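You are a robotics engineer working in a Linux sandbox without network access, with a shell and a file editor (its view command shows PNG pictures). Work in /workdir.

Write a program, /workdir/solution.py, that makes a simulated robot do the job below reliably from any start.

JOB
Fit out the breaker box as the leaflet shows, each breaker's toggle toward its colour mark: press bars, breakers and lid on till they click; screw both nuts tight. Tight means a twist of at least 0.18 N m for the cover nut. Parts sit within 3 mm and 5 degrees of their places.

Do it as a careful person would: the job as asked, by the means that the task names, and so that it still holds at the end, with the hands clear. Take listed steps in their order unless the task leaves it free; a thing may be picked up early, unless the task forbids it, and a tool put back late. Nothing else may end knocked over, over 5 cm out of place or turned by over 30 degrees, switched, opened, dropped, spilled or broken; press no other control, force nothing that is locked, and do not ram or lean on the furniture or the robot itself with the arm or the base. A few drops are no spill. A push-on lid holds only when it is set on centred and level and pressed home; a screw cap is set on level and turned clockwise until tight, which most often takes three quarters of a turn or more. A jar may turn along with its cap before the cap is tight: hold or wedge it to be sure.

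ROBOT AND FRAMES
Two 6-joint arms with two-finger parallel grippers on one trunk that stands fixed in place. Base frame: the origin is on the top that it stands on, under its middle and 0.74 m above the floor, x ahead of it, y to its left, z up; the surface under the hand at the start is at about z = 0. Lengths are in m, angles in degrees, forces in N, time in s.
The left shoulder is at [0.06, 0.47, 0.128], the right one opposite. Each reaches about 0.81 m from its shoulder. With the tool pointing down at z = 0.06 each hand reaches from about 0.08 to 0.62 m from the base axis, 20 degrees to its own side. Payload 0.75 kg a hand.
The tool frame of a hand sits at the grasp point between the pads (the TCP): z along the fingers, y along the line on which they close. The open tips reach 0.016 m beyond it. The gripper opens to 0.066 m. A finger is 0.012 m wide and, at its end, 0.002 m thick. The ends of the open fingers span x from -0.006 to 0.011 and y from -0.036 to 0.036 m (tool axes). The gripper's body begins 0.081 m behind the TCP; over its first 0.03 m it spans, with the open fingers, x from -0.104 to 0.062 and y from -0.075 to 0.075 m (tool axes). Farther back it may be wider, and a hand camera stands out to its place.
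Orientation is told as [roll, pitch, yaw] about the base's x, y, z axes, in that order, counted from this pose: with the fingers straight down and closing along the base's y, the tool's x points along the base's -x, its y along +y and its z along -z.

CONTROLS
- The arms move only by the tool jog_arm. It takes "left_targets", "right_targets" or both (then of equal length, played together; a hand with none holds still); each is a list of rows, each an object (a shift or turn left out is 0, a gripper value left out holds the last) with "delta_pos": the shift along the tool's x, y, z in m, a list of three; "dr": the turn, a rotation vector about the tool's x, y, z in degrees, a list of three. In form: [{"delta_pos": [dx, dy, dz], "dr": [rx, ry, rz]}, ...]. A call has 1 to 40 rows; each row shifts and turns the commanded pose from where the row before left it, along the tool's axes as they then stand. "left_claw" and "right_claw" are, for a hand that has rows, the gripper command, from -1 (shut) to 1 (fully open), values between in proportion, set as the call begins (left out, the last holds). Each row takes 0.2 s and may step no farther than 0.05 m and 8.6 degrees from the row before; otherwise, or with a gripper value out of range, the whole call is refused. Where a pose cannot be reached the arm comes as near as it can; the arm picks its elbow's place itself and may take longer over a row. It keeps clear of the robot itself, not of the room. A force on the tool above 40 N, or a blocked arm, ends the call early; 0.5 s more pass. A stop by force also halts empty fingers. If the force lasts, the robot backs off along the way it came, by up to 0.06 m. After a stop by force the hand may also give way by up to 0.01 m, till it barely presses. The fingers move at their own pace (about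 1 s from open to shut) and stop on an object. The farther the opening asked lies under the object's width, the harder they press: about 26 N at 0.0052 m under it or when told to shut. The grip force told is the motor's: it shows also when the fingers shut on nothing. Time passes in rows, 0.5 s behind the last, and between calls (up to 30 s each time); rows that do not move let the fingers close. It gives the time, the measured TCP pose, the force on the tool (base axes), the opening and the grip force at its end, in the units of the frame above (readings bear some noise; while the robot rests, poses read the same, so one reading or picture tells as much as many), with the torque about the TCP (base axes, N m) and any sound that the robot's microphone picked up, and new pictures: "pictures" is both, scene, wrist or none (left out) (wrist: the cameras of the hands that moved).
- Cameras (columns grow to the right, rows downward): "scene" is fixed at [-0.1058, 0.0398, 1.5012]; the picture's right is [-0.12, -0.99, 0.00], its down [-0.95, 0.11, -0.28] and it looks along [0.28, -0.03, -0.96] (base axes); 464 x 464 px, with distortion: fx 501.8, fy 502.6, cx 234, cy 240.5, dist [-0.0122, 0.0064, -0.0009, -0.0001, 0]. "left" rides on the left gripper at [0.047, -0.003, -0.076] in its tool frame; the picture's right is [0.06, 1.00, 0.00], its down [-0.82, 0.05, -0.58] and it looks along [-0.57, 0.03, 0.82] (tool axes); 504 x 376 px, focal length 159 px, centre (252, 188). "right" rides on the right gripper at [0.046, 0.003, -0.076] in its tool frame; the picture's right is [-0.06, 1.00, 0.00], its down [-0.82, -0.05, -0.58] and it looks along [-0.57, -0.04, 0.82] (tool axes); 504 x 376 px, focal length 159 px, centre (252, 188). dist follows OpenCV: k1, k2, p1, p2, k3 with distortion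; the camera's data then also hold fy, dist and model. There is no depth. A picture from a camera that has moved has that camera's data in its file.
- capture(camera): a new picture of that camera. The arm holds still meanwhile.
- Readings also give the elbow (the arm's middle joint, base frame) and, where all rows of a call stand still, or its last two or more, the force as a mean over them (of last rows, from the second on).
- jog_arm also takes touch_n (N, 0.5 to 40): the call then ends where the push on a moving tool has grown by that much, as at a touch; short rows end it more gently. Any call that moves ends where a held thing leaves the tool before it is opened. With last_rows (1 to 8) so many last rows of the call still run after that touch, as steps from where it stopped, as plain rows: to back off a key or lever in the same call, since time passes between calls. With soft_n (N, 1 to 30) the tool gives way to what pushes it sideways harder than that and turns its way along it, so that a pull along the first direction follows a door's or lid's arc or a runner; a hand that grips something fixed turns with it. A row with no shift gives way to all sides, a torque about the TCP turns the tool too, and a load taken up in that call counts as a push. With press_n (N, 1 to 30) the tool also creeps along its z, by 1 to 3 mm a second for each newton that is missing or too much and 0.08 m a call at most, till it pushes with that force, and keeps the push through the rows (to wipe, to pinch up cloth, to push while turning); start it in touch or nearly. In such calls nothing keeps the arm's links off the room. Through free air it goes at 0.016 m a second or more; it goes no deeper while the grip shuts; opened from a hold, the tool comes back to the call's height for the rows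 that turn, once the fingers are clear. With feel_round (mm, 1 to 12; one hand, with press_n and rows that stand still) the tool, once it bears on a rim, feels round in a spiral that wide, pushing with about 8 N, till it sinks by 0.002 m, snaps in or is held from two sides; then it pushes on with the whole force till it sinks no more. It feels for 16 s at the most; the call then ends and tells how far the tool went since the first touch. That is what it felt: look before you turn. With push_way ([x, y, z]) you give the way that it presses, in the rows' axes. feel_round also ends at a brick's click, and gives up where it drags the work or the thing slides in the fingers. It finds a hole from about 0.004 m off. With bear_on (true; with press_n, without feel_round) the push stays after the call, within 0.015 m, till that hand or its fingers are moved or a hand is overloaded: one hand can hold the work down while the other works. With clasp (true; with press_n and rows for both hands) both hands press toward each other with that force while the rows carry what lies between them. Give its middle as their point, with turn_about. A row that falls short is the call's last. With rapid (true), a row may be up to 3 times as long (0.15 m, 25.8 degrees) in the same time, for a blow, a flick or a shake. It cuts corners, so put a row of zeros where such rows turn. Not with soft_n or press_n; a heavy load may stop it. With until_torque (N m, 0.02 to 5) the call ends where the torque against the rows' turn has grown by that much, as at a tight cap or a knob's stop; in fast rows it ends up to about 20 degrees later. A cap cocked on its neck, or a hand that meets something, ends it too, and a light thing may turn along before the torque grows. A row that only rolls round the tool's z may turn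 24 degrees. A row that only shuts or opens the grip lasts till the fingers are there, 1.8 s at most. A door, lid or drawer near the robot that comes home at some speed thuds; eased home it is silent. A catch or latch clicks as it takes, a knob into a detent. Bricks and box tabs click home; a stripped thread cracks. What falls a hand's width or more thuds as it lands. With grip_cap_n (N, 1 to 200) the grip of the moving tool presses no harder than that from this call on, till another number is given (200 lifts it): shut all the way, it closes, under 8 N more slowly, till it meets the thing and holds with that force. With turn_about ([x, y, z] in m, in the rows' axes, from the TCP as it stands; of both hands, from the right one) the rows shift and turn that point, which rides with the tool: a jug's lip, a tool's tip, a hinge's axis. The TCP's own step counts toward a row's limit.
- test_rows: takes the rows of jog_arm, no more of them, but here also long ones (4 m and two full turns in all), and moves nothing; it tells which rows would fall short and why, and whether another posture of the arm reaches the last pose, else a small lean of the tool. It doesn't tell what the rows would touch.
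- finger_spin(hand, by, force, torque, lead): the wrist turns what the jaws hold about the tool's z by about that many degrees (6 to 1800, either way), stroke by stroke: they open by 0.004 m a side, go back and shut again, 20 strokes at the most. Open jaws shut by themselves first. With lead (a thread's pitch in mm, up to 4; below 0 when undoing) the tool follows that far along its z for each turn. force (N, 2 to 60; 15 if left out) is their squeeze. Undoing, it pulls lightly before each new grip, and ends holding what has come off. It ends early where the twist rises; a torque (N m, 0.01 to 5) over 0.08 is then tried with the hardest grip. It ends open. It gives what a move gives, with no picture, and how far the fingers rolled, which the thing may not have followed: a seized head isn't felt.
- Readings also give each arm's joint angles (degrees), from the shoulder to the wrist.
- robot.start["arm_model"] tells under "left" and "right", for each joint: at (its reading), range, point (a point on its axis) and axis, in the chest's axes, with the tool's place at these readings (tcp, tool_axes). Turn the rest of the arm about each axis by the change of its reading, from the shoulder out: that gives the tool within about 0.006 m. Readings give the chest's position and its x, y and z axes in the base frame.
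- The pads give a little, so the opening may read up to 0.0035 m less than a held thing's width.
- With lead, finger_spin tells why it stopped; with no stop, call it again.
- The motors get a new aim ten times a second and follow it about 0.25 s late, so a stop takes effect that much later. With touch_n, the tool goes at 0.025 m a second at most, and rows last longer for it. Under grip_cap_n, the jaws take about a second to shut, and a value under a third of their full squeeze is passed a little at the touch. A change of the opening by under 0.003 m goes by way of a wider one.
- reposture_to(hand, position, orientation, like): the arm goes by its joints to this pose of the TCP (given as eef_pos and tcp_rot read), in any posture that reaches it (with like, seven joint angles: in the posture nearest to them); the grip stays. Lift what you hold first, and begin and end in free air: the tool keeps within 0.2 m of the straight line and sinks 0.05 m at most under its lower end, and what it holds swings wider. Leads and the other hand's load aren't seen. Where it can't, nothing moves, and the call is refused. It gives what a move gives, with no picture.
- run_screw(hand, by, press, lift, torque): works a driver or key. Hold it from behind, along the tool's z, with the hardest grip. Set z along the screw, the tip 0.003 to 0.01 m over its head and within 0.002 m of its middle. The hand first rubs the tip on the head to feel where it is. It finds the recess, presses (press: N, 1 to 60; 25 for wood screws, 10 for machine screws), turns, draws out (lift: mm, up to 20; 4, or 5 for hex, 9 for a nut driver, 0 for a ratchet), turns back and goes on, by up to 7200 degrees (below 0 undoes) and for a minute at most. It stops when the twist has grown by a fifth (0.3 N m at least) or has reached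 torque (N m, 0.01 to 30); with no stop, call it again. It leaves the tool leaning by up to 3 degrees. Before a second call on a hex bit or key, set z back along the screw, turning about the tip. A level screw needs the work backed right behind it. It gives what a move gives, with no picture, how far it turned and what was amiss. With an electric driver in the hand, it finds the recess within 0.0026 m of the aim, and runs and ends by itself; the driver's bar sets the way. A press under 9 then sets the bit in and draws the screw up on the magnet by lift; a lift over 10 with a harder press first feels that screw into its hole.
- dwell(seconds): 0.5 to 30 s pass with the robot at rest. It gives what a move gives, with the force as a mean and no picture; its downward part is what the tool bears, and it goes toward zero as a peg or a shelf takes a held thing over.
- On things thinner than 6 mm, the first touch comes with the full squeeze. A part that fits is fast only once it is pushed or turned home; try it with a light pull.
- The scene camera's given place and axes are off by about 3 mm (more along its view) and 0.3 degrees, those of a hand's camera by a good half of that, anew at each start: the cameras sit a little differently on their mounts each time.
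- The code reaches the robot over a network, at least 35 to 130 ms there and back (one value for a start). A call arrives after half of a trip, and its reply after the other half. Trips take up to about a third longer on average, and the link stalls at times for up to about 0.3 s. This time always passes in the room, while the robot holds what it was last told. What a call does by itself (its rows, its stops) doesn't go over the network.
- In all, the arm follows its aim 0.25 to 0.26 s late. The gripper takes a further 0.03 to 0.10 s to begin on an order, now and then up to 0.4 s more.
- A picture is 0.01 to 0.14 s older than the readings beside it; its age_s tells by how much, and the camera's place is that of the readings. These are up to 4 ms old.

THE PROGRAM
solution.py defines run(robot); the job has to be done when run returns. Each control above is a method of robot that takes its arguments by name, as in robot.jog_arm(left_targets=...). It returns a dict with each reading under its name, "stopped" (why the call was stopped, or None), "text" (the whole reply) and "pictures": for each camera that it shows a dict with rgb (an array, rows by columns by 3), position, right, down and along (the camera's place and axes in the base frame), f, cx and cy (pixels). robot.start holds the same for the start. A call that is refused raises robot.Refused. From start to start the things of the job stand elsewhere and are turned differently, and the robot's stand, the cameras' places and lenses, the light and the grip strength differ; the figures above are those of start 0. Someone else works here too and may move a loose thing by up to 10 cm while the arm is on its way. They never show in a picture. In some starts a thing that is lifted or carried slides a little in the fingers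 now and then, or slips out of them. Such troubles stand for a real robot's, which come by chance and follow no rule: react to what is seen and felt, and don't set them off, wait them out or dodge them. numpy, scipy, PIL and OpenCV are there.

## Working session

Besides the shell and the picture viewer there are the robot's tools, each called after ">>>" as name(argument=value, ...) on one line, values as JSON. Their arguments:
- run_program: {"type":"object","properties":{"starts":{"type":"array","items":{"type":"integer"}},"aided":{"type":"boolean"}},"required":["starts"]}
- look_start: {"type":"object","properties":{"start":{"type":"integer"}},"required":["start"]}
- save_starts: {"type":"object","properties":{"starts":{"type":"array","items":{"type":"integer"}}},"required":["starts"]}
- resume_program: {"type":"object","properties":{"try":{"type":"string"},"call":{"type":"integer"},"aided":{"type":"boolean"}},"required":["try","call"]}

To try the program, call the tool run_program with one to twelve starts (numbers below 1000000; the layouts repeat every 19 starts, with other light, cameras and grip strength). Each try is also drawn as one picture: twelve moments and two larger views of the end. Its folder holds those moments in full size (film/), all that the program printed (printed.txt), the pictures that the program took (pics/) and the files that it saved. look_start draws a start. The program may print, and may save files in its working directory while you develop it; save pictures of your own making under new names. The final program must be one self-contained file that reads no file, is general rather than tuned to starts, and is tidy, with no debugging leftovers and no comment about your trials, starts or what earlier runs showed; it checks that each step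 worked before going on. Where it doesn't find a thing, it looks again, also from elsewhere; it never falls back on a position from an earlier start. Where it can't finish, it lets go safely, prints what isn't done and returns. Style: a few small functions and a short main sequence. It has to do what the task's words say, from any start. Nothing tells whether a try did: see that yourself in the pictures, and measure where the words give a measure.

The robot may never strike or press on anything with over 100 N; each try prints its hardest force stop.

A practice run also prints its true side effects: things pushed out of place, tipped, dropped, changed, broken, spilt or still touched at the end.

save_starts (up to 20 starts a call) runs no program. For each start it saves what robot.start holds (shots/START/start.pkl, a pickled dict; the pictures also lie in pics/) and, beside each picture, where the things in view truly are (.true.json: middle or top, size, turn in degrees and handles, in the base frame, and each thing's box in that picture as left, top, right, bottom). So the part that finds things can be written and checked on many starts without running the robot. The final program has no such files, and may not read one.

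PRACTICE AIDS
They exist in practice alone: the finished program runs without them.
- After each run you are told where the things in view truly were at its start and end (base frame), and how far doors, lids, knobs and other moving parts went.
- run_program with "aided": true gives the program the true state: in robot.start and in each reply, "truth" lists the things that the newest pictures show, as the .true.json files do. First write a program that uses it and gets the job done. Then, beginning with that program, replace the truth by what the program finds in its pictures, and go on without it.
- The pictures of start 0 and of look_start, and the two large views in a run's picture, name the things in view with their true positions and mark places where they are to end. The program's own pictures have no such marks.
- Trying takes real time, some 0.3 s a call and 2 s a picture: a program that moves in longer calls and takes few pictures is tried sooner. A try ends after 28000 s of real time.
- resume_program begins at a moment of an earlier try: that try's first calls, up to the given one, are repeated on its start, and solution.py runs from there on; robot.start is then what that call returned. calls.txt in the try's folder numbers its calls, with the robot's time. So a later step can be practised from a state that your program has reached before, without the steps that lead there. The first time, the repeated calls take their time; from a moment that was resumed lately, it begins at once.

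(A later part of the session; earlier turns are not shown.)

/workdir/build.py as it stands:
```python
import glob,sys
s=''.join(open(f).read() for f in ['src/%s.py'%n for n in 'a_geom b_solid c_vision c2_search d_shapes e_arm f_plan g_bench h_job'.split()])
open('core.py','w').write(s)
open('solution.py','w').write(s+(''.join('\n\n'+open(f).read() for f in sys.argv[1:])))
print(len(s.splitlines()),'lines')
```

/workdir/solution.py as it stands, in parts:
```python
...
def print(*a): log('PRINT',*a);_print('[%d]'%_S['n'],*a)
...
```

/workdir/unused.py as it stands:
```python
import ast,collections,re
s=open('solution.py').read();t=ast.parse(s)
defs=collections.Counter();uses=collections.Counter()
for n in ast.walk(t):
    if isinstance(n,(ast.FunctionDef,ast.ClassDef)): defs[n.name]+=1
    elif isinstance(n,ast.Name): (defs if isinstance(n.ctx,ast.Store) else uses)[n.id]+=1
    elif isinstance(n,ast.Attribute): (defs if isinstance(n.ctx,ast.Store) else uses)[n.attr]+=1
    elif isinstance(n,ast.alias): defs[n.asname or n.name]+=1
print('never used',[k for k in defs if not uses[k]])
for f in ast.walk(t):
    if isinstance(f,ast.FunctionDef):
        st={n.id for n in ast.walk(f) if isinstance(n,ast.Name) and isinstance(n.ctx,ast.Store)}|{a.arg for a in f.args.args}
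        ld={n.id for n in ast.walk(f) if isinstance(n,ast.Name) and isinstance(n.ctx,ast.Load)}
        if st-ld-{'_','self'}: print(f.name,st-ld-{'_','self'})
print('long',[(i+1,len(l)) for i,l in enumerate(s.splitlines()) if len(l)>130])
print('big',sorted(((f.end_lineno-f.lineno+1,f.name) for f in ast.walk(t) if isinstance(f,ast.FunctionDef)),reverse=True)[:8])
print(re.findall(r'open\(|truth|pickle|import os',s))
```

```bash
cd /workdir && ls && grep -n "50" src/h_job.py | head -20 && grep -n "def make_fast" -A70 src/h_job.py
```

```text
ba0.py
boxposes.pkl
build.py
core.py
dev.py
dev0.py
dv.py
dv2.py
e32.py
ed.py
exp.py
exp2.py
exp3.py
holds0.pkl
holds1.pkl
hooks.py
lg.py
lidset.pkl
models_dev.py
mont.py
o1.txt
o2.txt
old
ov.sh
pics
play.npy
pv.py
r36.sh
replay.py
rf0.pkl
rf1.pkl
runs
shots
solution.py
src
start0
t1.py
t10.py
t11.py
t12.py
t13.py
t14.py
t15.py
t16.py
t17.py
t18.py
t19.py
t2.py
t20.py
t21.py
t22.py
t23.py
t24.py
t25.py
t26.py
t27.py
t28.py
t29.py
t3.py
t30.py
t31.py
t32.py
t33.py
t34.py
t35.py
t36.py
t37.py
t38.py
t39.py
t4.py
t40.py
t41.py
t42.py
t43.py
t44.py
t45.py
t46.py
t47.py
t48.py
t49.py
t5.py
t50.py
t51.py
t52.py
t53.py
t54.py
t55.py
t56.py
t57.py
t58.py
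t59.py
t6.py
t60.py
t61.py
t62.py
t63.py
t64.py
t65.py
t66.py
t67.py
t68.py
t69.py
t7.py
t70.py
t71.py
t72.py
t73.py
t74.py
t75.py
t76.py
t77.py
t78.py
t79.py
t8.py
t80.py
t81.py
t82.py
t83.py
t84.py
t85.py
t86.py
t87.py
t88.py
t89.py
t9.py
t90.py
t91.py
t92.py
t93.py
t94.py
t95.pkl
t95.py
t96.py
t97.py
t98.py
t99.pkl
t99.py
tab.py
tidy1.py
unused.py
v
147:    rise(arm, 0, 3, 7, 11, 16, 25, 37, 50)
322:        while suspects and bench.open_latches() > 0 and presses < 50:
310:def make_fast(bench, thing):
311-    """While a latch is open, press the parts that have one: first those nearest to the last work or the last pop."""
312-    def nearest(to):
313-        reachable = [thing] if thing.kind is LID else bench.things
314-        return sorted((other for other in reachable if other.step and other.kind.button),
315-                      key=lambda other: apart(other.pose, to.pose)[0] * (1 if other.step.lane else 5))
316-
317-    presses = 0
318-    for harder in (0, 4, 8):
319-        suspects = nearest(thing)
320-        if suspects[0] is thing and thing.clicked:
321-            suspects.append(suspects.pop(0))
322-        while suspects and bench.open_latches() > 0 and presses < 50:
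323-            suspect, presses = suspects.pop(0), presses + 1
324-            if "pop" in press(bench, suspect, harder):
325-                suspects = list(dict.fromkeys(nearest(suspect)[:3] + suspects))
326-    if bench.open_latches() > 0:
327-        if thing.kind.button:
328-            bench.go(bench.busy, bench.busy.within_reach(raised(thing.pose, thing.kind.shape.high[2] + 0.05) @ DOWN), FULL_GAP)
329-            look_at_seat(bench, bench.busy, thing, within=1.4 * MM)
330-        print(f"Not done: a latch near the {thing.kind.name} has not been heard to take.")
331-        bench.miscount += bench.open_latches()
332-
333-
334-STROKE, NUT_GAP = 310, 0.04
335-
336-
337-def run_down(arm):
338-    """Turn a nut quickly; True if it comes to bear on the cover."""
339-    return "torque" in (arm.roll(STROKE, 23, touching=True, until_torque=0.15) or "")
340-
341-
342-def tighten(arm):
343-    """Turn a nut in small steps and read the twist; True if it withstands well over 0.18 N m twice running."""
344-    withstood, twists = 0.0, [0.0]
345-    while withstood < 0.35 and len(twists) < 20:
346-        arm.roll(3, 3, touching=True)
347-        twists.append(arm.reply[arm.name + "_torque"][2])
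348-        withstood = max(withstood, min(twists[-2:]))
349-    return withstood > 0.26
350-
351-
352-def twist(arm, T, stroke):
353-    """Grip a nut at T, make one clockwise stroke, and turn back with the fingers open; gives the stroke's result."""
354-    arm.settle(T, 1.2 * MM, 2, 1.5)
355-    for _ in range(3):
356-        if arm.tool()[2, 3] > T[2, 3] + 1.5 * MM:
357-            arm.move(T, 0.003)
358-    arm.grip(0)
359-    result = abs(arm.gap - 0.023) < 0.003 and stroke(arm)
360-    if abs(arm.gap - 0.023) >= 0.003:
361-        raise Mishap("the fingers have no hold on the nut")
362-    arm.grip(NUT_GAP)
363-    arm.roll(-STROKE / 2 - np.degrees(arm.q[5]), 23)
364-    return result
365-
366-
367-def screw_down(bench, nut):
368-    """Turn a nut till it withstands a twist well above the one asked for; False if a latch lets go before that."""
369-    arm = min(bench.arms, key=lambda arm: arm.stretch(nut.pose))
370-    T = shift(*nut.pose[:3, 3] + (25 * MM - NUT_RUN) * UP) @ DOWN
371-    T = T @ turn(z=-STROKE / 2 - np.degrees(arm.joints(T)[5]))
372-    bench.go(arm, raised(T, 0.03), FULL_GAP)
373-    T = shift(*look_at_seat(bench, arm, nut, NUT_RUN)[:2, 3] - nut.pose[:2, 3]) @ T
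374-    bench.go(arm, raised(T, 0.022), NUT_GAP)
375-    arm.settle(raised(T, 0.017), 0.7 * MM, 3)
376-    arm.move(T, 0.005)
377-    for _ in range(16):
378-        tight = twist(arm, T @ shift(-1.5 * MM), run_down) and twist(arm, T @ shift(-3.5 * MM), tighten)
379-        if tight or bench.open_latches() > 0:
380-            break
```

```bash
cd /workdir && cat src/h_job.py
```

```text
# ---------------------------------------------------------------- choosing how to move a part

Move = collections.namedtuple("Move", "cost thing arm grip start end final")


def stances(bench, thing, T, holds, taking):
    """For each arm and grip, the cost at which they take or leave the thing at T, and its pose as turned for that."""
    bodies, rise = bench.obstacles(thing), 0.035 if taking else thing.kind.shape.high[2] + 0.012
    poses, costs = [T @ turn(z=yaw) for yaw in thing.kind.turns], {}
    for arm, grip in holds:
        points = grip.taking if taking else grip.leaving
        cost = [stance_cost(arm, P @ grip.tool, points, bodies, rise) + bench.reluctance(P @ grip.tool) for P in poses]
        if min(cost) < np.inf:
            costs[arm, grip] = min(cost) + grip.cost / 2, poses[np.argmin(cost)]
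    return costs


def easiest(thing, starts, ends, final):
    moves = [Move(starts[hold][0] + ends[hold][0], thing, *hold, starts[hold][1], ends[hold][1], final)
             for hold in starts if hold in ends]
    return min(moves, key=lambda move: move.cost, default=Move(np.inf, thing, *[None] * 5))


def by_way_of(bench, thing, rest, holds, ends):
    """Like ends, but for leaving the thing at a free spot from which it is taken on to one of those ends."""
    costs = {}
    for spot in bench.free_spots(thing, rest):
        there = stances(bench, thing, spot, holds, True)
        onward = 1.5 + easiest(thing, there, ends, False).cost
        costs.update({hold: (cost + onward, T) for hold, (cost, T) in there.items()
                      if cost + onward < costs.get(hold, [np.inf])[0]})
    return costs


def plan(bench, kind, goal):
    """The easiest move that takes a part to its goal, or else to a free spot from which the rest is easier."""
    things = [thing for thing in bench.loose(kind) if bench.at_box(thing.pose, 0.0)] or bench.loose(kind)
    if not things:
        raise Mishap(f"no {kind.name} is to be seen")
    for thing in things:
        thing.pose = bench.propped(kind, thing.pose)
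    holds = list(itertools.product(bench.arms, kind.grips))
    upright = [(arm, grip) for arm, grip in holds if grip.tool[2, 2] < -0.85]  # from the side, a nut is hard to aim
    ends = stances(bench, things[0], goal, upright if kind is NUT else holds, False)
    starts = {thing: stances(bench, thing, thing.pose, holds, True) for thing in things}
    moves = [easiest(thing, starts[thing], ends, True) for thing in starts if thing.pose[2, 2] > 0.8]
    if not any(move.cost < 4 + ends[move.arm, move.grip][0] < 9 for move in moves if move.arm):
        thing = max(starts, key=lambda thing: len(starts[thing]))
        rests = [HERE]
        if thing.pose[2, 2] <= 0.8 and kind.fallen is not None:
            rests.append(max(either_way(kind, kind.fallen), key=lambda T: T[2, :3] @ thing.pose[2, :3]))
        for rest in rests:
            ends = by_way_of(bench, thing, rest, dict.fromkeys([*starts[thing], *ends] if len(rests) == 1 else holds), ends)
            moves.append(easiest(thing, starts[thing], ends, False))
    best = min(moves, key=lambda move: move.cost)
    if best.cost == np.inf:
        for thing in things:
            bench.strike_off(thing)
        raise Mishap(f"there is no way to take the {kind.name} to its place")
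    return best


# ---------------------------------------------------------------- taking a part and letting it go

SEATED = 2.4 * MM  # a thing that is no higher over its aim has got there


def rise(arm, *heights):
    arm.follow([arm.within_reach(raised(arm.tool(), height * MM), 0.597) for height in heights])


def refit(bench, view, thing, prior):
    """Find a thing where it is expected; it is taken to lie flat unless the picture clearly says otherwise."""
    shape, bodies = thing.kind.shape, bench.bodies(thing)
    fit, others = max(((best_fit(view, shape, [thing.pose], prior, others), others)
                       for others in (bodies, bodies + [(SHADOW, HERE)])), key=lambda pair: pair[0].score)
    if fit.pose[2, 2] > 0.995:
        level = shift(*fit.pose[:2, 3], thing.pose[2, 3]) @ turn(z=heading(fit.pose))
        flat = Fit(view, [(shape, HERE)], level, spread((1.5, 1.5, 0.8), (0.4, 0.4, 2)), others, FINE)
        fit = flat if flat.score > fit.score - 0.04 else fit
    if fit.score > (0.16 if thing.kind in BARS else 0.2) and hue_error(view, shape, fit.pose, others) < 0.25:
        thing.pose = fit.pose
        return fit.score
    return 0.0


def inspect(bench, arm, thing):
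    """Look closely at a thing and its neighbours before reaching in between them."""
    view = arm.look()
    score = refit(bench, view, thing, spread(4, 4))
    if not score:
        bench.strike_off(thing)
        bench.setbacks.append(arm.tool())
        raise Mishap(f"the {thing.kind.name} is not where it was")
    for T in either_way(thing.kind, thing.pose)[1:]:
        if best_fit(view, thing.kind.shape, [T], spread(1, 1), bench.bodies(thing)).score > score + 0.02:
            thing.pose = T
            return False
    for other in bench.things:
        if other is not thing and not other.step and apart(other.pose, thing.pose)[0] < 0.07:
            refit(bench, view, other, spread(3, 3))
    return True


def check_hold(bench, arm, view, margin):
    """See how the thing lies in the hand now; gives how far it has slid. A new hold must fit better by margin."""
    shape, others = arm.load.kind.shape, bench.bodies(arm.load)
    across, pads = arm.tool()[:3, 1], shift(*place(arm.tool(), PAD))
    axes, held = np.kron(np.eye(2), np.c_[np.cross(across, UP), across, UP]), inv(pads) @ arm.load.pose
    same, swung, lower = (
        Fit(view, [(shape, held)], pads, axes @ spread((aside, 0.6, down), (0.6, tilt, 0.6)) @ axes.T, others, passes)
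        for aside, down, tilt, passes in ((0.05, 0.05, 0.1, FINE), (0.6, 0.6, 2.5, FINE), (2.5, 8.0, 2.0, COARSE_TO_FINE)))
    before, fit = arm.hold, lower if lower.score > swung.score + 0.07 and lower.pose[2, 3] < same.pose[2, 3] else swung
    if fit.score > max(0.22, same.score + margin):
        arm.hold = inv(arm.tool()) @ fit.pose @ held
    return np.linalg.norm(place(arm.hold @ inv(before), PAD) - PAD)


def pick_up(bench, move):
    """Take the thing; False if a close look shows that the move has to be planned anew."""
    arm, thing, grip = move.arm, move.thing, move.grip
    thing.pose, others = move.start, bench.obstacles(thing)
    overs = [arm.within_reach(raised(thing.pose @ grip.tool, height)) for height in (0.05, 0.07, 0.09)]
    bench.go(arm, max(overs, key=lambda T: clearance(place(T, grip.taking), others, 0.012)), grip.opening)
    if not inspect(bench, arm, thing):
        return False
    neighbours = [body for body in bench.bodies(thing) if body[0] not in SUPPORTS]
    if clearance(place(thing.pose @ grip.tool, grip.taking), neighbours) < 0:
        return False
    for height in (arm.tool()[2, 3] - (thing.pose @ grip.tool)[2, 3], 0.022):
        over = arm.within_reach(raised(thing.pose @ grip.tool, height), 0.597)
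        arm.move(over, 0.012)
    arm.settle(over, 1.2 * MM, 2)
    if not refit(bench, arm.look(), thing, spread(1.5, 1.5)):
        bench.strike_off(thing)
        raise Mishap(f"the {thing.kind.name} is not where it was")
    T = thing.pose @ grip.tool
    arm.follow(line(arm.tool(), raised(T, 0.015), 0.004, 3) + line(raised(T, 0.015), raised(T, 0.004), 0.006, 3))
    if arm.tool()[2, 3] > T[2, 3] + MM:
        arm.move(T, 0.003)
    arm.grip(0)
    aside = step_between(inv(grip.tool), inv(arm.tool()) @ thing.pose) * [1, 0, 1, 0, 1, 0]
    thing.home = thing.pose
    arm.load, arm.hold, arm.width = thing, nudged(inv(grip.tool), aside), grip.width
    rise(arm, 0, 3, 7, 11, 16, 25, 37, 50)
    if check_hold(bench, arm, arm.look(), -0.05) > 7 * MM:
        raise Mishap(f"the {thing.kind.name} has slid in the fingers")
    return True


def let_go(arm, gap):
    thing, arm.load = arm.load, None
    thing.pose = arm.tool() @ arm.hold
    arm.grip(gap)
    if arm.gap > gap + MM:  # the fingers have slipped down round something wider
        arm.grip(arm.gap + 3 * MM)
    rise(arm, 3, 8, 15, 25, 40)


def sink(bench, arm, aim, latches=False):
    """Lower the thing in short stages till it clicks or comes to a stand; gives its height over the aim."""
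    def height():
        return (arm.tool() @ arm.hold)[2, 3] - aim[2, 3]

    def snapped():
        return latches and "snap" in bench.clicks(since)

    since = len(bench.sounds)
    while True:
        lower = max(height() - 7 * MM, -MM)
        T = arm.carrying(raised(aim, lower))
        arm.follow(line(arm.tool(), T, 0.0015, 3), 1, touching=True)
        if height() > lower + 3 * MM and not snapped():
            arm.follow([T] * 2, 1, pushes=[3, 4], touching=True)
        for pushes in ([5, 9, 12], [15, 18]):
            if latches and height() < SEATED and not snapped():
                arm.follow([T] * len(pushes), 1, pushes=pushes, touching=True)
        if snapped() and height() < 12 * MM:
            return 0.0
        if height() < SEATED or height() > lower + 3 * MM:
            return max(height(), SEATED * latches)


def set_down(bench, arm, spot):
    bench.go(arm, arm.carrying(raised(spot, 0.035)))
    if arm.load.kind is COMB:  # it stands only in the slots of its holder
        with contextlib.suppress(Mishap):
            feel_in(bench, arm, Step(COMB, (0, 0, 0), 9), spot)
    else:
        arm.move(arm.carrying(raised(spot, 0.013)), 0.008)
        if sink(bench, arm, raised(spot, -2 * MM)) > 0.012 and spot is not arm.load.home:
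            bench.setbacks.append(arm.tool())
            raise Mishap(f"the {arm.load.kind.name} cannot be set down there")
    arm.relax()
    let_go(arm, arm.width + 0.01)


# ---------------------------------------------------------------- putting a part in and making it fast

# Where to feel for an opening, one try after the other: x and y in mm, yaw in degrees.
PECKS = [(0, 0, 0), (0, 0, 0), (0.9, 0, 0), (-0.9, 0, 0), (0, 1, 0), (0, -1, 0), (0.3, 2, 0.4), (-0.3, -2, -0.4),
         (1.5, -1, 0), (-1.5, 1, 0), (1.5, 1, -0.3), (-1.5, -1, 0.3), (0, -2.8, 0), (0, 2.8, 0), (0, 4, 0), (0, -4, 0)]


def take_aim(bench, arm, margin):
    """Sight the box, and see whether the thing has slid in the fingers."""
    view = arm.look()
    bench.sight_box(arm, view)
    check_hold(bench, arm, view, margin)


def feel_in(bench, arm, step, goal):
    """Set the thing into its place; where it is held up, lift it a little and try beside. True if it has clicked."""
    height, latches = step.rim, step.kind.button is not None
    for count, (x, y, yaw) in enumerate(PECKS):
        aim = shift(x * MM, y * MM + step.aside) @ goal @ turn(z=yaw)
        over = arm.carrying(raised(aim, height + 0.0035))
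        arm.move(over, 0.004)
        arm.settle(over, 0.8 * MM if step.aside else 0.5 * MM, 4)
        height = sink(bench, arm, aim, latches)
        if height < SEATED or (height < step.rim / 2 and count > 1 and not step.lane):
            return latches and height < SEATED
        arm.relax()
        arm.move(arm.carrying(raised(aim, height + 0.007)), 0.004)
        if count % 3 == 0:
            take_aim(bench, arm, 0.07)
        height = min(height, step.rim)
    bench.setbacks.append(arm.tool())
    raise Mishap(f"the {step.kind.name} does not go in")


def insert(bench, arm, step, goal):
    """Put the thing in; one that clicks is let go under pressure, so that the fingers do not pry it out again."""
    thing, lane = arm.load, shift(y=step.lane) @ goal
    over = raised(lane, step.kind.shape.high[2] + 0.012)
    bench.go(arm, arm.carrying(over))
    take_aim(bench, arm, 0.045)
    arm.settle(arm.carrying(raised(over, -0.004)), MM, 3)
    arm.move(arm.carrying(raised(lane, step.rim + 0.009)), 0.007)
    take_aim(bench, arm, 0.12)
    thing.clicked = feel_in(bench, arm, step, goal)
    if not thing.clicked or step.kind in BARS:  # under pressure the fingers would slip down round a bar's socket
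        arm.relax()
    thing.step = step
    try:
        let_go(arm, arm.width + 5 * MM)
    finally:
        thing.pose = goal


def put_in(bench, step):
    """Fetch a part, by way of a free spot if need be, and put it in."""
    goal = bench.box @ step.seat
    for _ in range(5):
        move = plan(bench, step.kind, goal)
        if move.final and move.thing.kind is COVER:  # it will hide the box, so the arm learns that place beforehand
            bench.go(move.arm, raised(move.end @ move.grip.tool, 0.05), FULL_GAP)
            bench.sight_box(move.arm, move.arm.look())
        if pick_up(bench, move):
            if move.final:
                return insert(bench, move.arm, step, move.end)
            set_down(bench, move.arm, move.end)
    raise Mishap(f"the {step.kind.name} cannot be taken as it has to be")


def look_at_seat(bench, arm, thing, play=0.0, within=3 * MM):
    """The pose at which a thing is seen in its place, or up to play below; one that is elsewhere counts as loose."""
    step, thing.step, seat = thing.step, None, raised(thing.pose, -play / 2)
    for _ in range(3):
        view = arm.look()
        if thing.kind is not COVER:
            bench.sight_box(arm, view)
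        fit = best_fit(view, thing.kind.shape, [seat], spread((2, 2, 2 + play / 4 / MM), 1.5), bench.bodies(thing))
        error = np.abs(step_between(seat, fit.pose))
        if fit.score > 0.2 and (error < np.r_[within, within, 2.5 * MM + play / 2, np.radians([5] * 3)]).all():
            thing.step = step
            return fit.pose
        bench.go(arm, arm.within_reach(raised(arm.tool(), 0.01) @ turn(z=-40 * np.sign(arm.q[5])) @ shift(-0.01)))
    thing.pose = fit.pose
    raise Mishap(f"the {thing.kind.name} does not sit in its place")


def press(bench, thing, harder):
    """Press a part down with the shut fingertips, with growing force till it clicks; gives the clicks."""
    point, bodies = place(thing.pose, MM * np.array(thing.kind.button)), bench.obstacles(thing)
    ways = [(arm, shift(*point) @ turn(x=lean) @ turn(z=yaw) @ DOWN @ shift(*-TIP))
            for arm in bench.arms for yaw in (0, 180) for lean in range(-30, 31, 6)]
    costs = [stance_cost(arm, T, hand_points(0), bodies, 0.03) + (arm is not bench.busy) + 20 * abs(T[1, 2])
             for arm, T in ways]
    if min(costs) == np.inf:
        return []
    arm, T = ways[np.argmin(costs)]
    bench.go(arm, raised(T, 0.028), FULL_GAP / 2)
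    if not bench.sight_box(arm, arm.look()):
        raise Mishap("the box is not where it was")
    arm.move(raised(T, 0.018), 0.004, gap=0)
    arm.settle(raised(T, 0.014), 1.2 * MM, 3)
    arm.move(raised(T, 0.007), 0.004)
    since = len(bench.sounds)
    for push in (3, 6 + harder) if thing.step.lane else (12, 18 + harder):
        if "snap" not in bench.clicks(since):
            arm.nod(T[2, 3], push)
    arm.nod(T[2, 3] + 0.012)
    arm.move(raised(T, 0.028), 0.008)
    return bench.clicks(since)


def make_fast(bench, thing):
    """While a latch is open, press the parts that have one: first those nearest to the last work or the last pop."""
    def nearest(to):
        reachable = [thing] if thing.kind is LID else bench.things
        return sorted((other for other in reachable if other.step and other.kind.button),
                      key=lambda other: apart(other.pose, to.pose)[0] * (1 if other.step.lane else 5))

    presses = 0
    for harder in (0, 4, 8):
        suspects = nearest(thing)
        if suspects[0] is thing and thing.clicked:
            suspects.append(suspects.pop(0))
        while suspects and bench.open_latches() > 0 and presses < 50:
            suspect, presses = suspects.pop(0), presses + 1
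            if "pop" in press(bench, suspect, harder):
                suspects = list(dict.fromkeys(nearest(suspect)[:3] + suspects))
    if bench.open_latches() > 0:
        if thing.kind.button:
            bench.go(bench.busy, bench.busy.within_reach(raised(thing.pose, thing.kind.shape.high[2] + 0.05) @ DOWN), FULL_GAP)
            look_at_seat(bench, bench.busy, thing, within=1.4 * MM)
        print(f"Not done: a latch near the {thing.kind.name} has not been heard to take.")
        bench.miscount += bench.open_latches()


STROKE, NUT_GAP = 310, 0.04


def run_down(arm):
    """Turn a nut quickly; True if it comes to bear on the cover."""
    return "torque" in (arm.roll(STROKE, 23, touching=True, until_torque=0.15) or "")


def tighten(arm):
    """Turn a nut in small steps and read the twist; True if it withstands well over 0.18 N m twice running."""
    withstood, twists = 0.0, [0.0]
    while withstood < 0.35 and len(twists) < 20:
        arm.roll(3, 3, touching=True)
        twists.append(arm.reply[arm.name + "_torque"][2])
        withstood = max(withstood, min(twists[-2:]))
    return withstood > 0.26


def twist(arm, T, stroke):
    """Grip a nut at T, make one clockwise stroke, and turn back with the fingers open; gives the stroke's result."""
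    arm.settle(T, 1.2 * MM, 2, 1.5)
    for _ in range(3):
        if arm.tool()[2, 3] > T[2, 3] + 1.5 * MM:
            arm.move(T, 0.003)
    arm.grip(0)
    result = abs(arm.gap - 0.023) < 0.003 and stroke(arm)
    if abs(arm.gap - 0.023) >= 0.003:
        raise Mishap("the fingers have no hold on the nut")
    arm.grip(NUT_GAP)
    arm.roll(-STROKE / 2 - np.degrees(arm.q[5]), 23)
    return result


def screw_down(bench, nut):
    """Turn a nut till it withstands a twist well above the one asked for; False if a latch lets go before that."""
    arm = min(bench.arms, key=lambda arm: arm.stretch(nut.pose))
    T = shift(*nut.pose[:3, 3] + (25 * MM - NUT_RUN) * UP) @ DOWN
    T = T @ turn(z=-STROKE / 2 - np.degrees(arm.joints(T)[5]))
    bench.go(arm, raised(T, 0.03), FULL_GAP)
    T = shift(*look_at_seat(bench, arm, nut, NUT_RUN)[:2, 3] - nut.pose[:2, 3]) @ T
    bench.go(arm, raised(T, 0.022), NUT_GAP)
    arm.settle(raised(T, 0.017), 0.7 * MM, 3)
    arm.move(T, 0.005)
    for _ in range(16):
        tight = twist(arm, T @ shift(-1.5 * MM), run_down) and twist(arm, T @ shift(-3.5 * MM), tighten)
        if tight or bench.open_latches() > 0:
            break
    else:
        raise Mishap("the nut does not get tight")
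    arm.move(raised(T, 0.03), 0.008)
    arm.grip(FULL_GAP)
    if tight and look_at_seat(bench, arm, nut, NUT_RUN, 8 * MM)[2, 3] > nut.pose[2, 3] - NUT_RUN / 2:
        raise Mishap("the nut is stuck above the cover")
    return tight


def fit_part(bench, step):
    """Put a part in, unless it is in already, and make it fast."""
    if not any(thing.step is step for thing in bench.things):
        put_in(bench, step)
    thing = next(thing for thing in bench.things if thing.step is step)
    if step.kind is NUT:
        while not screw_down(bench, thing):
            make_fast(bench, thing)
        thing.pose = raised(bench.box @ step.seat, -NUT_RUN)
    elif not step.kind.button:
        bench.busy.grip(FULL_GAP)
        look_at_seat(bench, bench.busy, thing)
    make_fast(bench, thing)


# ---------------------------------------------------------------- the job

def get_clear(bench):
    """Put down what is still held and take the hand away; gives the point where it was."""
    arm = bench.busy or bench.arms[0]
    point, thing = arm.tool()[:3, 3], arm.load
    if thing and arm.holds():
        set_down(bench, arm, thing.home)
    else:
        if thing:
            bench.things.remove(thing)
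            bench.spilt |= bench.at_box(arm.tool(), 0.06)
        arm.load = None
        arm.grip(arm.gap + 0.006)
        rise(arm, 3, 8, 15, 25, 40, 60)
    return point


def do_step(bench, step):
    bench.setbacks.clear()
    for attempt in range(12):
        try:
            if attempt:
                bench.take_stock(get_clear(bench))
            return fit_part(bench, step)
        except Mishap as mishap:
            print(f"Mishap: {mishap}.")
    raise Mishap(f"the {step.kind.name} could not be fitted")


def run(robot):
    bench, steps = Bench(robot), list(STEPS)
    try:
        bench.find_box()
        for arm in bench.arms:
            bench.calibrate(arm)
        bench.take_stock()
        while steps:
            do_step(bench, steps[0])
            steps.pop(0)
    except (Mishap, robot.Refused) as mishap:
        print(f"Stopped: {mishap}. Not done: {', '.join(step.kind.name for step in steps)}.")
        with contextlib.suppress(Mishap, robot.Refused):
            get_clear(bench)
    with contextlib.suppress(Mishap, robot.Refused):
        bench.park()
```

```bash
cd /workdir && cat src/e_arm.py
```

```text
# ---------------------------------------------------------------- an arm that learns its own errors

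# What is learnt: joint offsets, joint slack, sag of shoulder and elbow, camera mount, place of the base.
OFFSETS, SLACK, SAG, MOUNT, BASE = slice(0, 6), slice(6, 12), slice(12, 14), slice(14, 20), slice(20, 23)
DOUBT = np.r_[np.radians([2, 1.5, 2, 3, 3, 3, .05, .06, .12, .1, .12, .15, .5, .5]),
              [1.3 * MM] * 3, np.radians([.25] * 3), 7 * MM, 7 * MM, 1 * MM]
SLIDING = np.r_[np.radians(0.03), np.zeros(19), MM, MM, 0.3 * MM]  # how the errors change as the box slides by 1 mm
FINGER = MM * np.array([(11, 0, 14), (0.5, 0, 14), (11, 2.5, 14), (0.5, 2.5, 14), (-21, 7, -62), (-21, 24, -62),
                        (20, 5, -42), (20, 22, -42)])
KNUCKLE = MM * np.array([(x, y, z) for x, z in ((21, -42), (28, -47), (29, -62), (20, -80), (-16, -80), (-16, -62))
                         for y in (7, 25)])
FULL_GAP = 0.066
GIVE = np.radians([0.1, 0.2, 0.1, 0.6, 0.6, 0.6])  # how far each joint yields to 1 N m


class Mishap(Exception):
    """Something did not go as it should."""


class Arm:
    """Poses are true tool poses in the frame in which the box is known."""

    def __init__(self, robot, name, sounds):
        start = robot.start
        self.robot, self.name, self.sounds = robot, name, sounds
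        self.load, self.hold, self.width = None, None, 0.0  # the thing held, its pose in the tool's frame, its width
        self.shoulder = np.add(start["arm_model"][name]["point"][1], start["chest position"])
        self.side = np.sign(self.shoulder[1])
        self.errors, self.doubt = np.zeros(len(DOUBT)), np.diag(DOUBT ** 2)
        self.play = np.zeros(6)  # how far each joint's command lies beyond its reading in free air
        self.strain = np.zeros(6)  # and how much farther while the tool pushes
        self.mount = shift(46.5 * MM, -2.9 * MM * self.side, -75.4 * MM) @ turn(-35.1, 0, 90 - 3.45 * self.side)
        self.read(start)

    def read(self, reply):
        self.reply, self.gap = reply, reply[self.name + "_finger_gap"]
        self.sounds.append(reply.get("heard") or "")
        read = shift(*reply[self.name + "_eef_pos"]) @ turn(*reply[self.name + "_tcp_rot"]) @ DOWN
        self.q = joints_for(self.shoulder, read)

    # -- calibration

    @staticmethod
    def joint_errors(q, errors):
        levers = np.array([0.6 * np.sin(q[1] + 0.2) + 0.4 * np.cos(q[1] + q[2]), np.cos(q[1] + q[2])]) - 0.8
        return errors[OFFSETS] + errors[SLACK] + np.r_[0, errors[SAG] * levers, 0, 0, 0]

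    def tool(self, errors=None):
        errors = self.errors if errors is None else errors
        return chain(self.shoulder + errors[BASE], self.q + self.joint_errors(self.q, errors))[-1]

    def camera(self, errors=None):
        errors = self.errors if errors is None else errors
        return self.tool(errors) @ nudged(self.mount, errors[MOUNT])

    def joints(self, T):
        """The readings at which the tool truly is at T."""
        q = joints_for(self.shoulder + self.errors[BASE], T)
        return q - self.joint_errors(q - self.errors[OFFSETS], self.errors)

    def look(self):
        reply = self.robot.capture(camera=self.name)
        self.sounds.append(reply.get("heard") or "")
        return self.aim(View(reply["pictures"][self.name]))

    def aim(self, view):
        """Give a picture the camera's pose and blank out the fingers."""
        view.pose, view.hidden = self.camera(), np.zeros_like(view.hidden)
        for side, piece in itertools.product((-1, 1), (FINGER, KNUCKLE)):
            uv, _ = view.project(place(self.tool(), (piece + [0, self.gap / 2, 0]) * [1, side, 1]))
            cv2.fillConvexPoly(view.hidden, cv2.convexHull(uv.clip(-3000, 3000).round().astype(np.int32)), 1)
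        view.hidden = cv2.dilate(view.hidden, np.ones((7, 7)))
        return view

    def sight_rates(self, origin):
        """How a fixed frame seems to move, in this camera's picture, for each error of the arm."""
        camera = self.camera()
        return np.array([step_between(origin, camera @ inv(self.camera(self.errors + d)) @ origin)
                         for d in np.eye(len(DOUBT)) * 1e-5]).T / 1e-5

    def learn(self, rates, step, cov):
        """Kalman update from the posterior (step, cov) of a fit whose prior came from these rates."""
        prior = rates @ self.doubt @ rates.T
        gain = self.doubt @ rates.T @ np.linalg.inv(prior)
        self.errors = self.errors + gain @ step
        self.doubt = self.doubt - gain @ (prior - cov) @ gain.T

    def forget_slack(self, moved):
        kept = np.ones(len(DOUBT))
        kept[SLACK] = np.exp(-np.degrees(np.abs(moved).max()) / 25)
        self.errors = self.errors * kept
        self.doubt = self.doubt * np.outer(kept, kept) + np.diag((1 - kept ** 2) * DOUBT ** 2)

    # -- motion

    def play_limits(self, q):
        """The play at which each joint starts to move backward, and forward, against its friction."""
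        radius = np.hypot(*chain(np.zeros(3), q)[4][:2, 3])
        return (np.radians([-0.15, 0.35 - 4.9 * radius, -0.5, -0.15, -0.3, -0.2]),
                np.radians([0.15, 0.15, 0.5, 0.15, 0.25, 0.2]))

    def jog(self, commands, touching=False, gap=None, **options):
        """Send commanded poses as rows and keep track of the play; only a touching move may be stopped."""
        before, rows = self.q, [inv(A) @ B for A, B in zip([self.command()] + commands, commands)]
        if gap is not None:
            options[self.name + "_claw"] = float(np.clip(2 * gap / FULL_GAP - 1, -1, 1))
        options[self.name + "_targets"] = [
            {"delta_pos": D[:3, 3].round(7).tolist(),
             "dr": Rotation.from_matrix(D[:3, :3]).as_rotvec(degrees=True).round(5).tolist()} for D in rows]
        self.read(self.robot.jog_arm(**options))
        stopped, beyond = self.reply["stopped"], joints_for(self.shoulder, commands[-1]) - self.q
        self.play = np.clip(beyond, *self.play_limits(self.q)) * (not stopped)
        self.strain = (beyond - self.play) * (touching and not stopped)
        self.forget_slack(self.q - before)
        if self.load and not self.holds():
            raise Mishap(f"the {self.load.kind.name} is no longer held as it was")
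        if stopped and not touching:
            raise Mishap(stopped)
        return stopped

    def command(self):
        return chain(self.shoulder, self.q + self.play + self.strain)[-1]

    def commands_along(self, poses, pushes):
        """Commanded poses that take the tool through these poses while it pushes down with these forces."""
        q, play, commands = self.q, self.play, []
        for T, push in zip(poses, pushes):
            goal = self.joints(T)
            backward, forward = self.play_limits(goal)
            share = np.clip(np.abs(goal - q) / np.radians(0.1), 0, 1)
            q, play = goal, play + share * (np.where(goal > q, forward, backward) - play)
            commands.append(chain(self.shoulder, q + play - push * GIVE * jacobian(self.shoulder, q)[2])[-1])
        return commands

    def follow(self, poses, rest=0, pushes=0.0, **options):
        commands = []
        for command in self.commands_along(poses, np.ones(len(poses)) * pushes):
            commands += line(commands[-1] if commands else self.command(), command, 0.048, 8.4)
        commands += commands[-1:] * rest
        while len(commands) > 40:
            self.jog(commands[:36], **options)
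            commands = line(self.command(), commands[36], 0.048, 8.4) + commands[37:]
        return self.jog(commands, **options)

    def move(self, T, step=0.03, **options):
        return self.follow(line(self.tool(), T, step, 7), **options)

    def settle(self, T, within=0.5 * MM, tries=6, tilt=0.6):
        """Creep up on T until the readings say that the tool is there, or a little below."""
        tolerance = np.r_[within, within, 2 * MM, np.radians([tilt] * 3)]
        for _ in range(tries):
            short = T[2, 3] - self.tool()[2, 3]
            aim = raised(T, -short) if 0 < short < 4 * MM else T
            error = step_between(self.tool(), aim) / tolerance
            if np.abs(error).max() < 1:
                return True
            rates = jacobian(self.shoulder, self.q) / tolerance[:, None]
            steps = np.linalg.solve(rates.T @ rates + np.eye(6) / np.radians(0.3) ** 2, rates.T @ error)
            self.follow([nudged(self.tool(), rates @ steps * tolerance)] if np.abs(error).max() < 3 else [aim])
        return False

    def relax(self):
        """Stop pushing, without leaving the place."""
        self.jog(line(self.command(), chain(self.shoulder, self.q + self.play / 2)[-1], 0.02, 4))

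    def nod(self, height, push=0.0):
        """Push down at a height, or without a push rise to it, by the shoulder alone: that drags nothing sideways."""
        lever, q = jacobian(self.shoulder, self.q)[2, 1], self.q + self.play + self.strain
        play = self.play_limits(self.q)[push > 0][1]
        q[1] = self.q[1] + (height - self.tool()[2, 3]) / lever + play - push * GIVE[1] * lever
        commands = line(self.command(), chain(self.shoulder, q)[-1], 0.003 if push else 0.008, 3)
        self.jog(commands + commands[-1:], touching=push > 0)

    def roll(self, angle, step, **options):
        """Turn the wrist alone; positive is clockwise from above."""
        turns = np.linspace(0, angle, int(abs(angle) / step) + 2)[1:]
        return self.jog([self.command() @ turn(z=a) for a in turns], **options)

    def grip(self, gap):
        self.jog([self.command()] * 3, touching=True, gap=gap)

    def holds(self):
        return min(-5 * MM, -0.15 * self.width) < self.gap + MM - self.width < 3.5 * MM and self.gap > 2 * MM

    def carrying(self, T):
        """The tool's pose at which the thing held is at T."""
        return T @ inv(self.hold)

    def crossing(self, A, B):
        """A way from A to B round the shoulder, on which the wrist rolls the way that its range allows."""
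        ends = []
        for P in (A, B):
            (x, y, z), q = P[:3, 3] - self.shoulder, np.degrees(self.joints(P))
            lean = unit(np.cross(-UP, P[:3, 2])) * np.arccos(np.clip(-P[2, 2], -1, 1))
            yaw = heading(nudged(P, np.r_[0, 0, 0, -lean]) @ inv(DOWN))
            ends.append(np.r_[np.hypot(x, y), np.arctan2(y, x), z, lean, yaw + 360 * np.round((q[0] - q[5] - yaw) / 360)])
        change = ends[1] - ends[0]
        length = np.linalg.norm(change[:3] * [1, (ends[0][0] + ends[1][0]) / 2, 1])
        count = int(max(length / 0.03, np.hypot(np.degrees(np.linalg.norm(change[3:6])), change[6]) / 7)) + 1
        return [nudged(turn(z=yaw) @ DOWN, np.r_[self.shoulder + [r * np.cos(a), r * np.sin(a), z], lean])
                for r, a, z, *lean, yaw in np.linspace(*ends, count + 1)]

    def stretch(self, T):
        return np.linalg.norm(T[:3, 3] - HAND * T[:3, 2] - self.shoulder)

    def within_reach(self, T, limit=0.59):
        """T, leant away from the shoulder as far as it takes to reach it."""
        axis = unit(np.cross(T[:3, 2], T[:3, 3] - self.shoulder))
        for _ in range(45):
            if self.stretch(T) <= limit:
                break
            T = nudged(T, np.r_[0, 0, 0, np.radians(1) * axis])
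        return T


def line(A, B, step, angle):
    """Poses from A (left out) to B, no farther apart than step and angle."""
    distance, turned = apart(A, B)
    count = int(max(distance / step, turned / angle)) + 1
    return [nudged(A, step_between(A, B) * (k + 1) / count) for k in range(count)]
```

```bash
cd /workdir && sed -i 's/and presses < 50:/and presses < 90:/' src/h_job.py && python3 build.py && python3 unused.py; ls drops.txt resume.txt probe.txt 2>&1; grep -nE "open\(|pickle|truth|np\.load|imread|imwrite|os\.|sys\.|time\.sleep" solution.py; wc -l solution.py; diff old/sol_031.py solution.py; python3 -c "import solution; print(solution.run)"; sed -n 1,30p solution.py; grep -n "#" solution.py | grep -v "# -----" | head -80
```

```text
1669 lines
never used ['run', '__init__', '_']
long []
big [(31, 'edge_matches'), (30, 'pick_up'), (27, 'cast'), (26, 'plan'), (23, 'press'), (22, 'sink'), (22, 'make_fast'), (22, '__init__')]
[]
ls: cannot access 'drops.txt': No such file or directory
ls: cannot access 'resume.txt': No such file or directory
ls: cannot access 'probe.txt': No such file or directory
1669 solution.py
526,527c526,527
< def lid_shape():
<     frame = fence(0, 0, 29.3, 89, 2.9, (0, 7.2), (90, 90, 92))
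---
> def lid_shape(rim, handle):
>     frame = fence(0, 0, 29.3, 89, 2.9, (0, 7.2), rim)
530c530
<     return Shape(*frame, block(5.8, 19.8, (9, 22.6), (105, 105, 107), BLACK))
---
>     return Shape(*frame, block(5.8, 19.8, (9, 22.6), handle, BLACK))
869c869
<     """turns are the yaws that leave a part the same; fallen tips it on its side; button is where it is pressed (mm)."""
---
>     """turns are the yaws that leave a part the same; fallen tips it on its side; button is where it is pressed (mm).
871c871,873
<     def __init__(self, name, shape, holds, turns=(0, 180), fallen=None, button=None):
---
>     afar is how the part looks in a coarse search, where thin bright edges are lost."""
> 
>     def __init__(self, name, shape, holds, turns=(0, 180), fallen=None, button=None, afar=None):
873c875
<         self.points = cloud(*np.c_[shape.low, shape.high] / MM, 15)
---
>         self.afar, self.points = afar or shape, cloud(*np.c_[shape.low, shape.high] / MM, 15)
890c892,893
< LID = Kind("lid", lid_shape(), grips(12.5, 12, 6), button=(0, 0, 22.6))
---
> LID = Kind("lid", lid_shape((120, 126, 124), (140, 142, 142)), grips(12.5, 12, 6), button=(0, 0, 22.6),
>            afar=lid_shape((90, 90, 92), (105, 105, 107)))
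1167c1170
<                            for T in likely_poses(views, masks, kind.shape, raised(lying, level), period(kind, rest), count)]
---
>                            for T in likely_poses(views, masks, kind.afar, raised(lying, level), period(kind, rest), count)]
1538c1541
<         while suspects and bench.open_latches() > 0 and presses < 50:
---
>         while suspects and bench.open_latches() > 0 and presses < 90:
<function run at 0x7fb4609163e0>
"""Fit out the breaker box: bars, main block, breakers, comb, cover, nuts and lid, in the leaflet's order.

The parts are found by matching their shapes with the cameras' pictures. Each arm learns its own errors from
where its camera sees the box. Latches are checked by their clicks, the nuts by the twist that they withstand."""
import collections
import contextlib
import itertools
import re

import cv2
import numpy as np
from scipy.ndimage import gaussian_filter
from scipy.spatial.transform import Rotation

MM = 0.001
UP = np.array([0.0, 0.0, 1.0])
HERE = np.eye(4)


# ---------------------------------------------------------------- poses (4 x 4 matrices)

def turn(x=0.0, y=0.0, z=0.0):
    """Turn about the fixed x, y and z axes, in that order (degrees)."""
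    return pose(Rotation.from_euler("xyz", [x, y, z], degrees=True).as_matrix())


def shift(x=0.0, y=0.0, z=0.0):
    return pose(np.eye(3), [x, y, z])


73:DOWN = turn(y=180)  # the tool with its fingers straight down, closing along y
248:STEP, HALF = 0.5, 7  # an edge's profile: its spacing in pixels, and its points on either side
249:EDGE_NOISE = 500.0  # a profile with less energy than this is mostly grain
381:TABLE = np.array([[0.06, -0.76], [0.68, 0.76]])  # corners of the area that is searched
479:MARKS = (BLUE, RED, YELLOW, YELLOW, BLUE, RED, YELLOW)  # from the main block on
480:SCREW_PITCH = 10.4  # along a terminal bar
548:SHADOW = Shape(block(900, 900, (-50, -10), (90, 70, 45)))  # the table as it looks right under the hand
555:ARM_BASE = Shape(rod(0, 0, 108, (0, 15), BLACK), rod(0, 0, 95, (0, 165), BLACK))  # with the room that the arm keeps from it
560:# What is learnt: joint offsets, joint slack, sag of shoulder and elbow, camera mount, place of the base.
564:SLIDING = np.r_[np.radians(0.03), np.zeros(19), MM, MM, 0.3 * MM]  # how the errors change as the box slides by 1 mm
570:GIVE = np.radians([0.1, 0.2, 0.1, 0.6, 0.6, 0.6])  # how far each joint yields to 1 N m
583:        self.load, self.hold, self.width = None, None, 0.0  # the thing held, its pose in the tool's frame, its width
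587:        self.play = np.zeros(6)  # how far each joint's command lies beyond its reading in free air
588:        self.strain = np.zeros(6)  # and how much farther while the tool pushes
598:    # -- calibration
651:    # -- motion
846:PAD = MM * np.array([4.5, 0.0, 11.0])  # between the pads, just behind the fingertips, in the tool's frame
847:TIP = MM * np.array([4.5, 0.0, 16.0])  # the end of the shut fingers
881:    grip for x, side in itertools.product((-36, 36), (-90, 90))  # by one end, for a breaker that lies hemmed in
894:KINDS = [COVER, COMB, *BREAKERS.values(), MAIN, LID, *BARS, NUT]  # the plainest first
896:NUT_RUN = 6.5 * MM  # from where a nut comes to rest on its stud down to the cover
934:HEADROOM = Shape(block(900, 900, (0, 82), WOOD))  # as high as any loose part, wherever it may have been put
995:        self.spilt = False  # whether a part may have fallen into the box or onto it
996:        self.phantoms = []  # things that were seen from afar but could not be taken
997:        self.setbacks = []  # tool poses at which the present step has gone wrong
1034:    # -- getting about
1073:    # -- finding the box and the parts
1101:        for slid in (0.4, 8.0):  # that the box has slid far is believed only if it fits clearly better
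1211:        for (count, aside), k in itertools.product(((2, 0.08), (9, np.inf)), np.argsort(room)[::-1]):  # two between the arms
1264:    upright = [(arm, grip) for arm, grip in holds if grip.tool[2, 2] < -0.85]  # from the side, a nut is hard to aim
1286:SEATED = 2.4 * MM  # a thing that is no higher over its aim has got there
1376:    if arm.gap > gap + MM:  # the fingers have slipped down round something wider
1407:    if arm.load.kind is COMB:  # it stands only in the slots of its holder
1421:# Where to feel for an opening, one try after the other: x and y in mm, yaw in degrees.
1463:    if not thing.clicked or step.kind in BARS:  # under pressure the fingers would slip down round a bar's socket
1477:        if move.final and move.thing.kind is COVER:  # it will hide the box, so the arm learns that place beforehand
```

```bash
cd /workdir && cp solution.py old/sol_034.py
```

```text
(no output)
```

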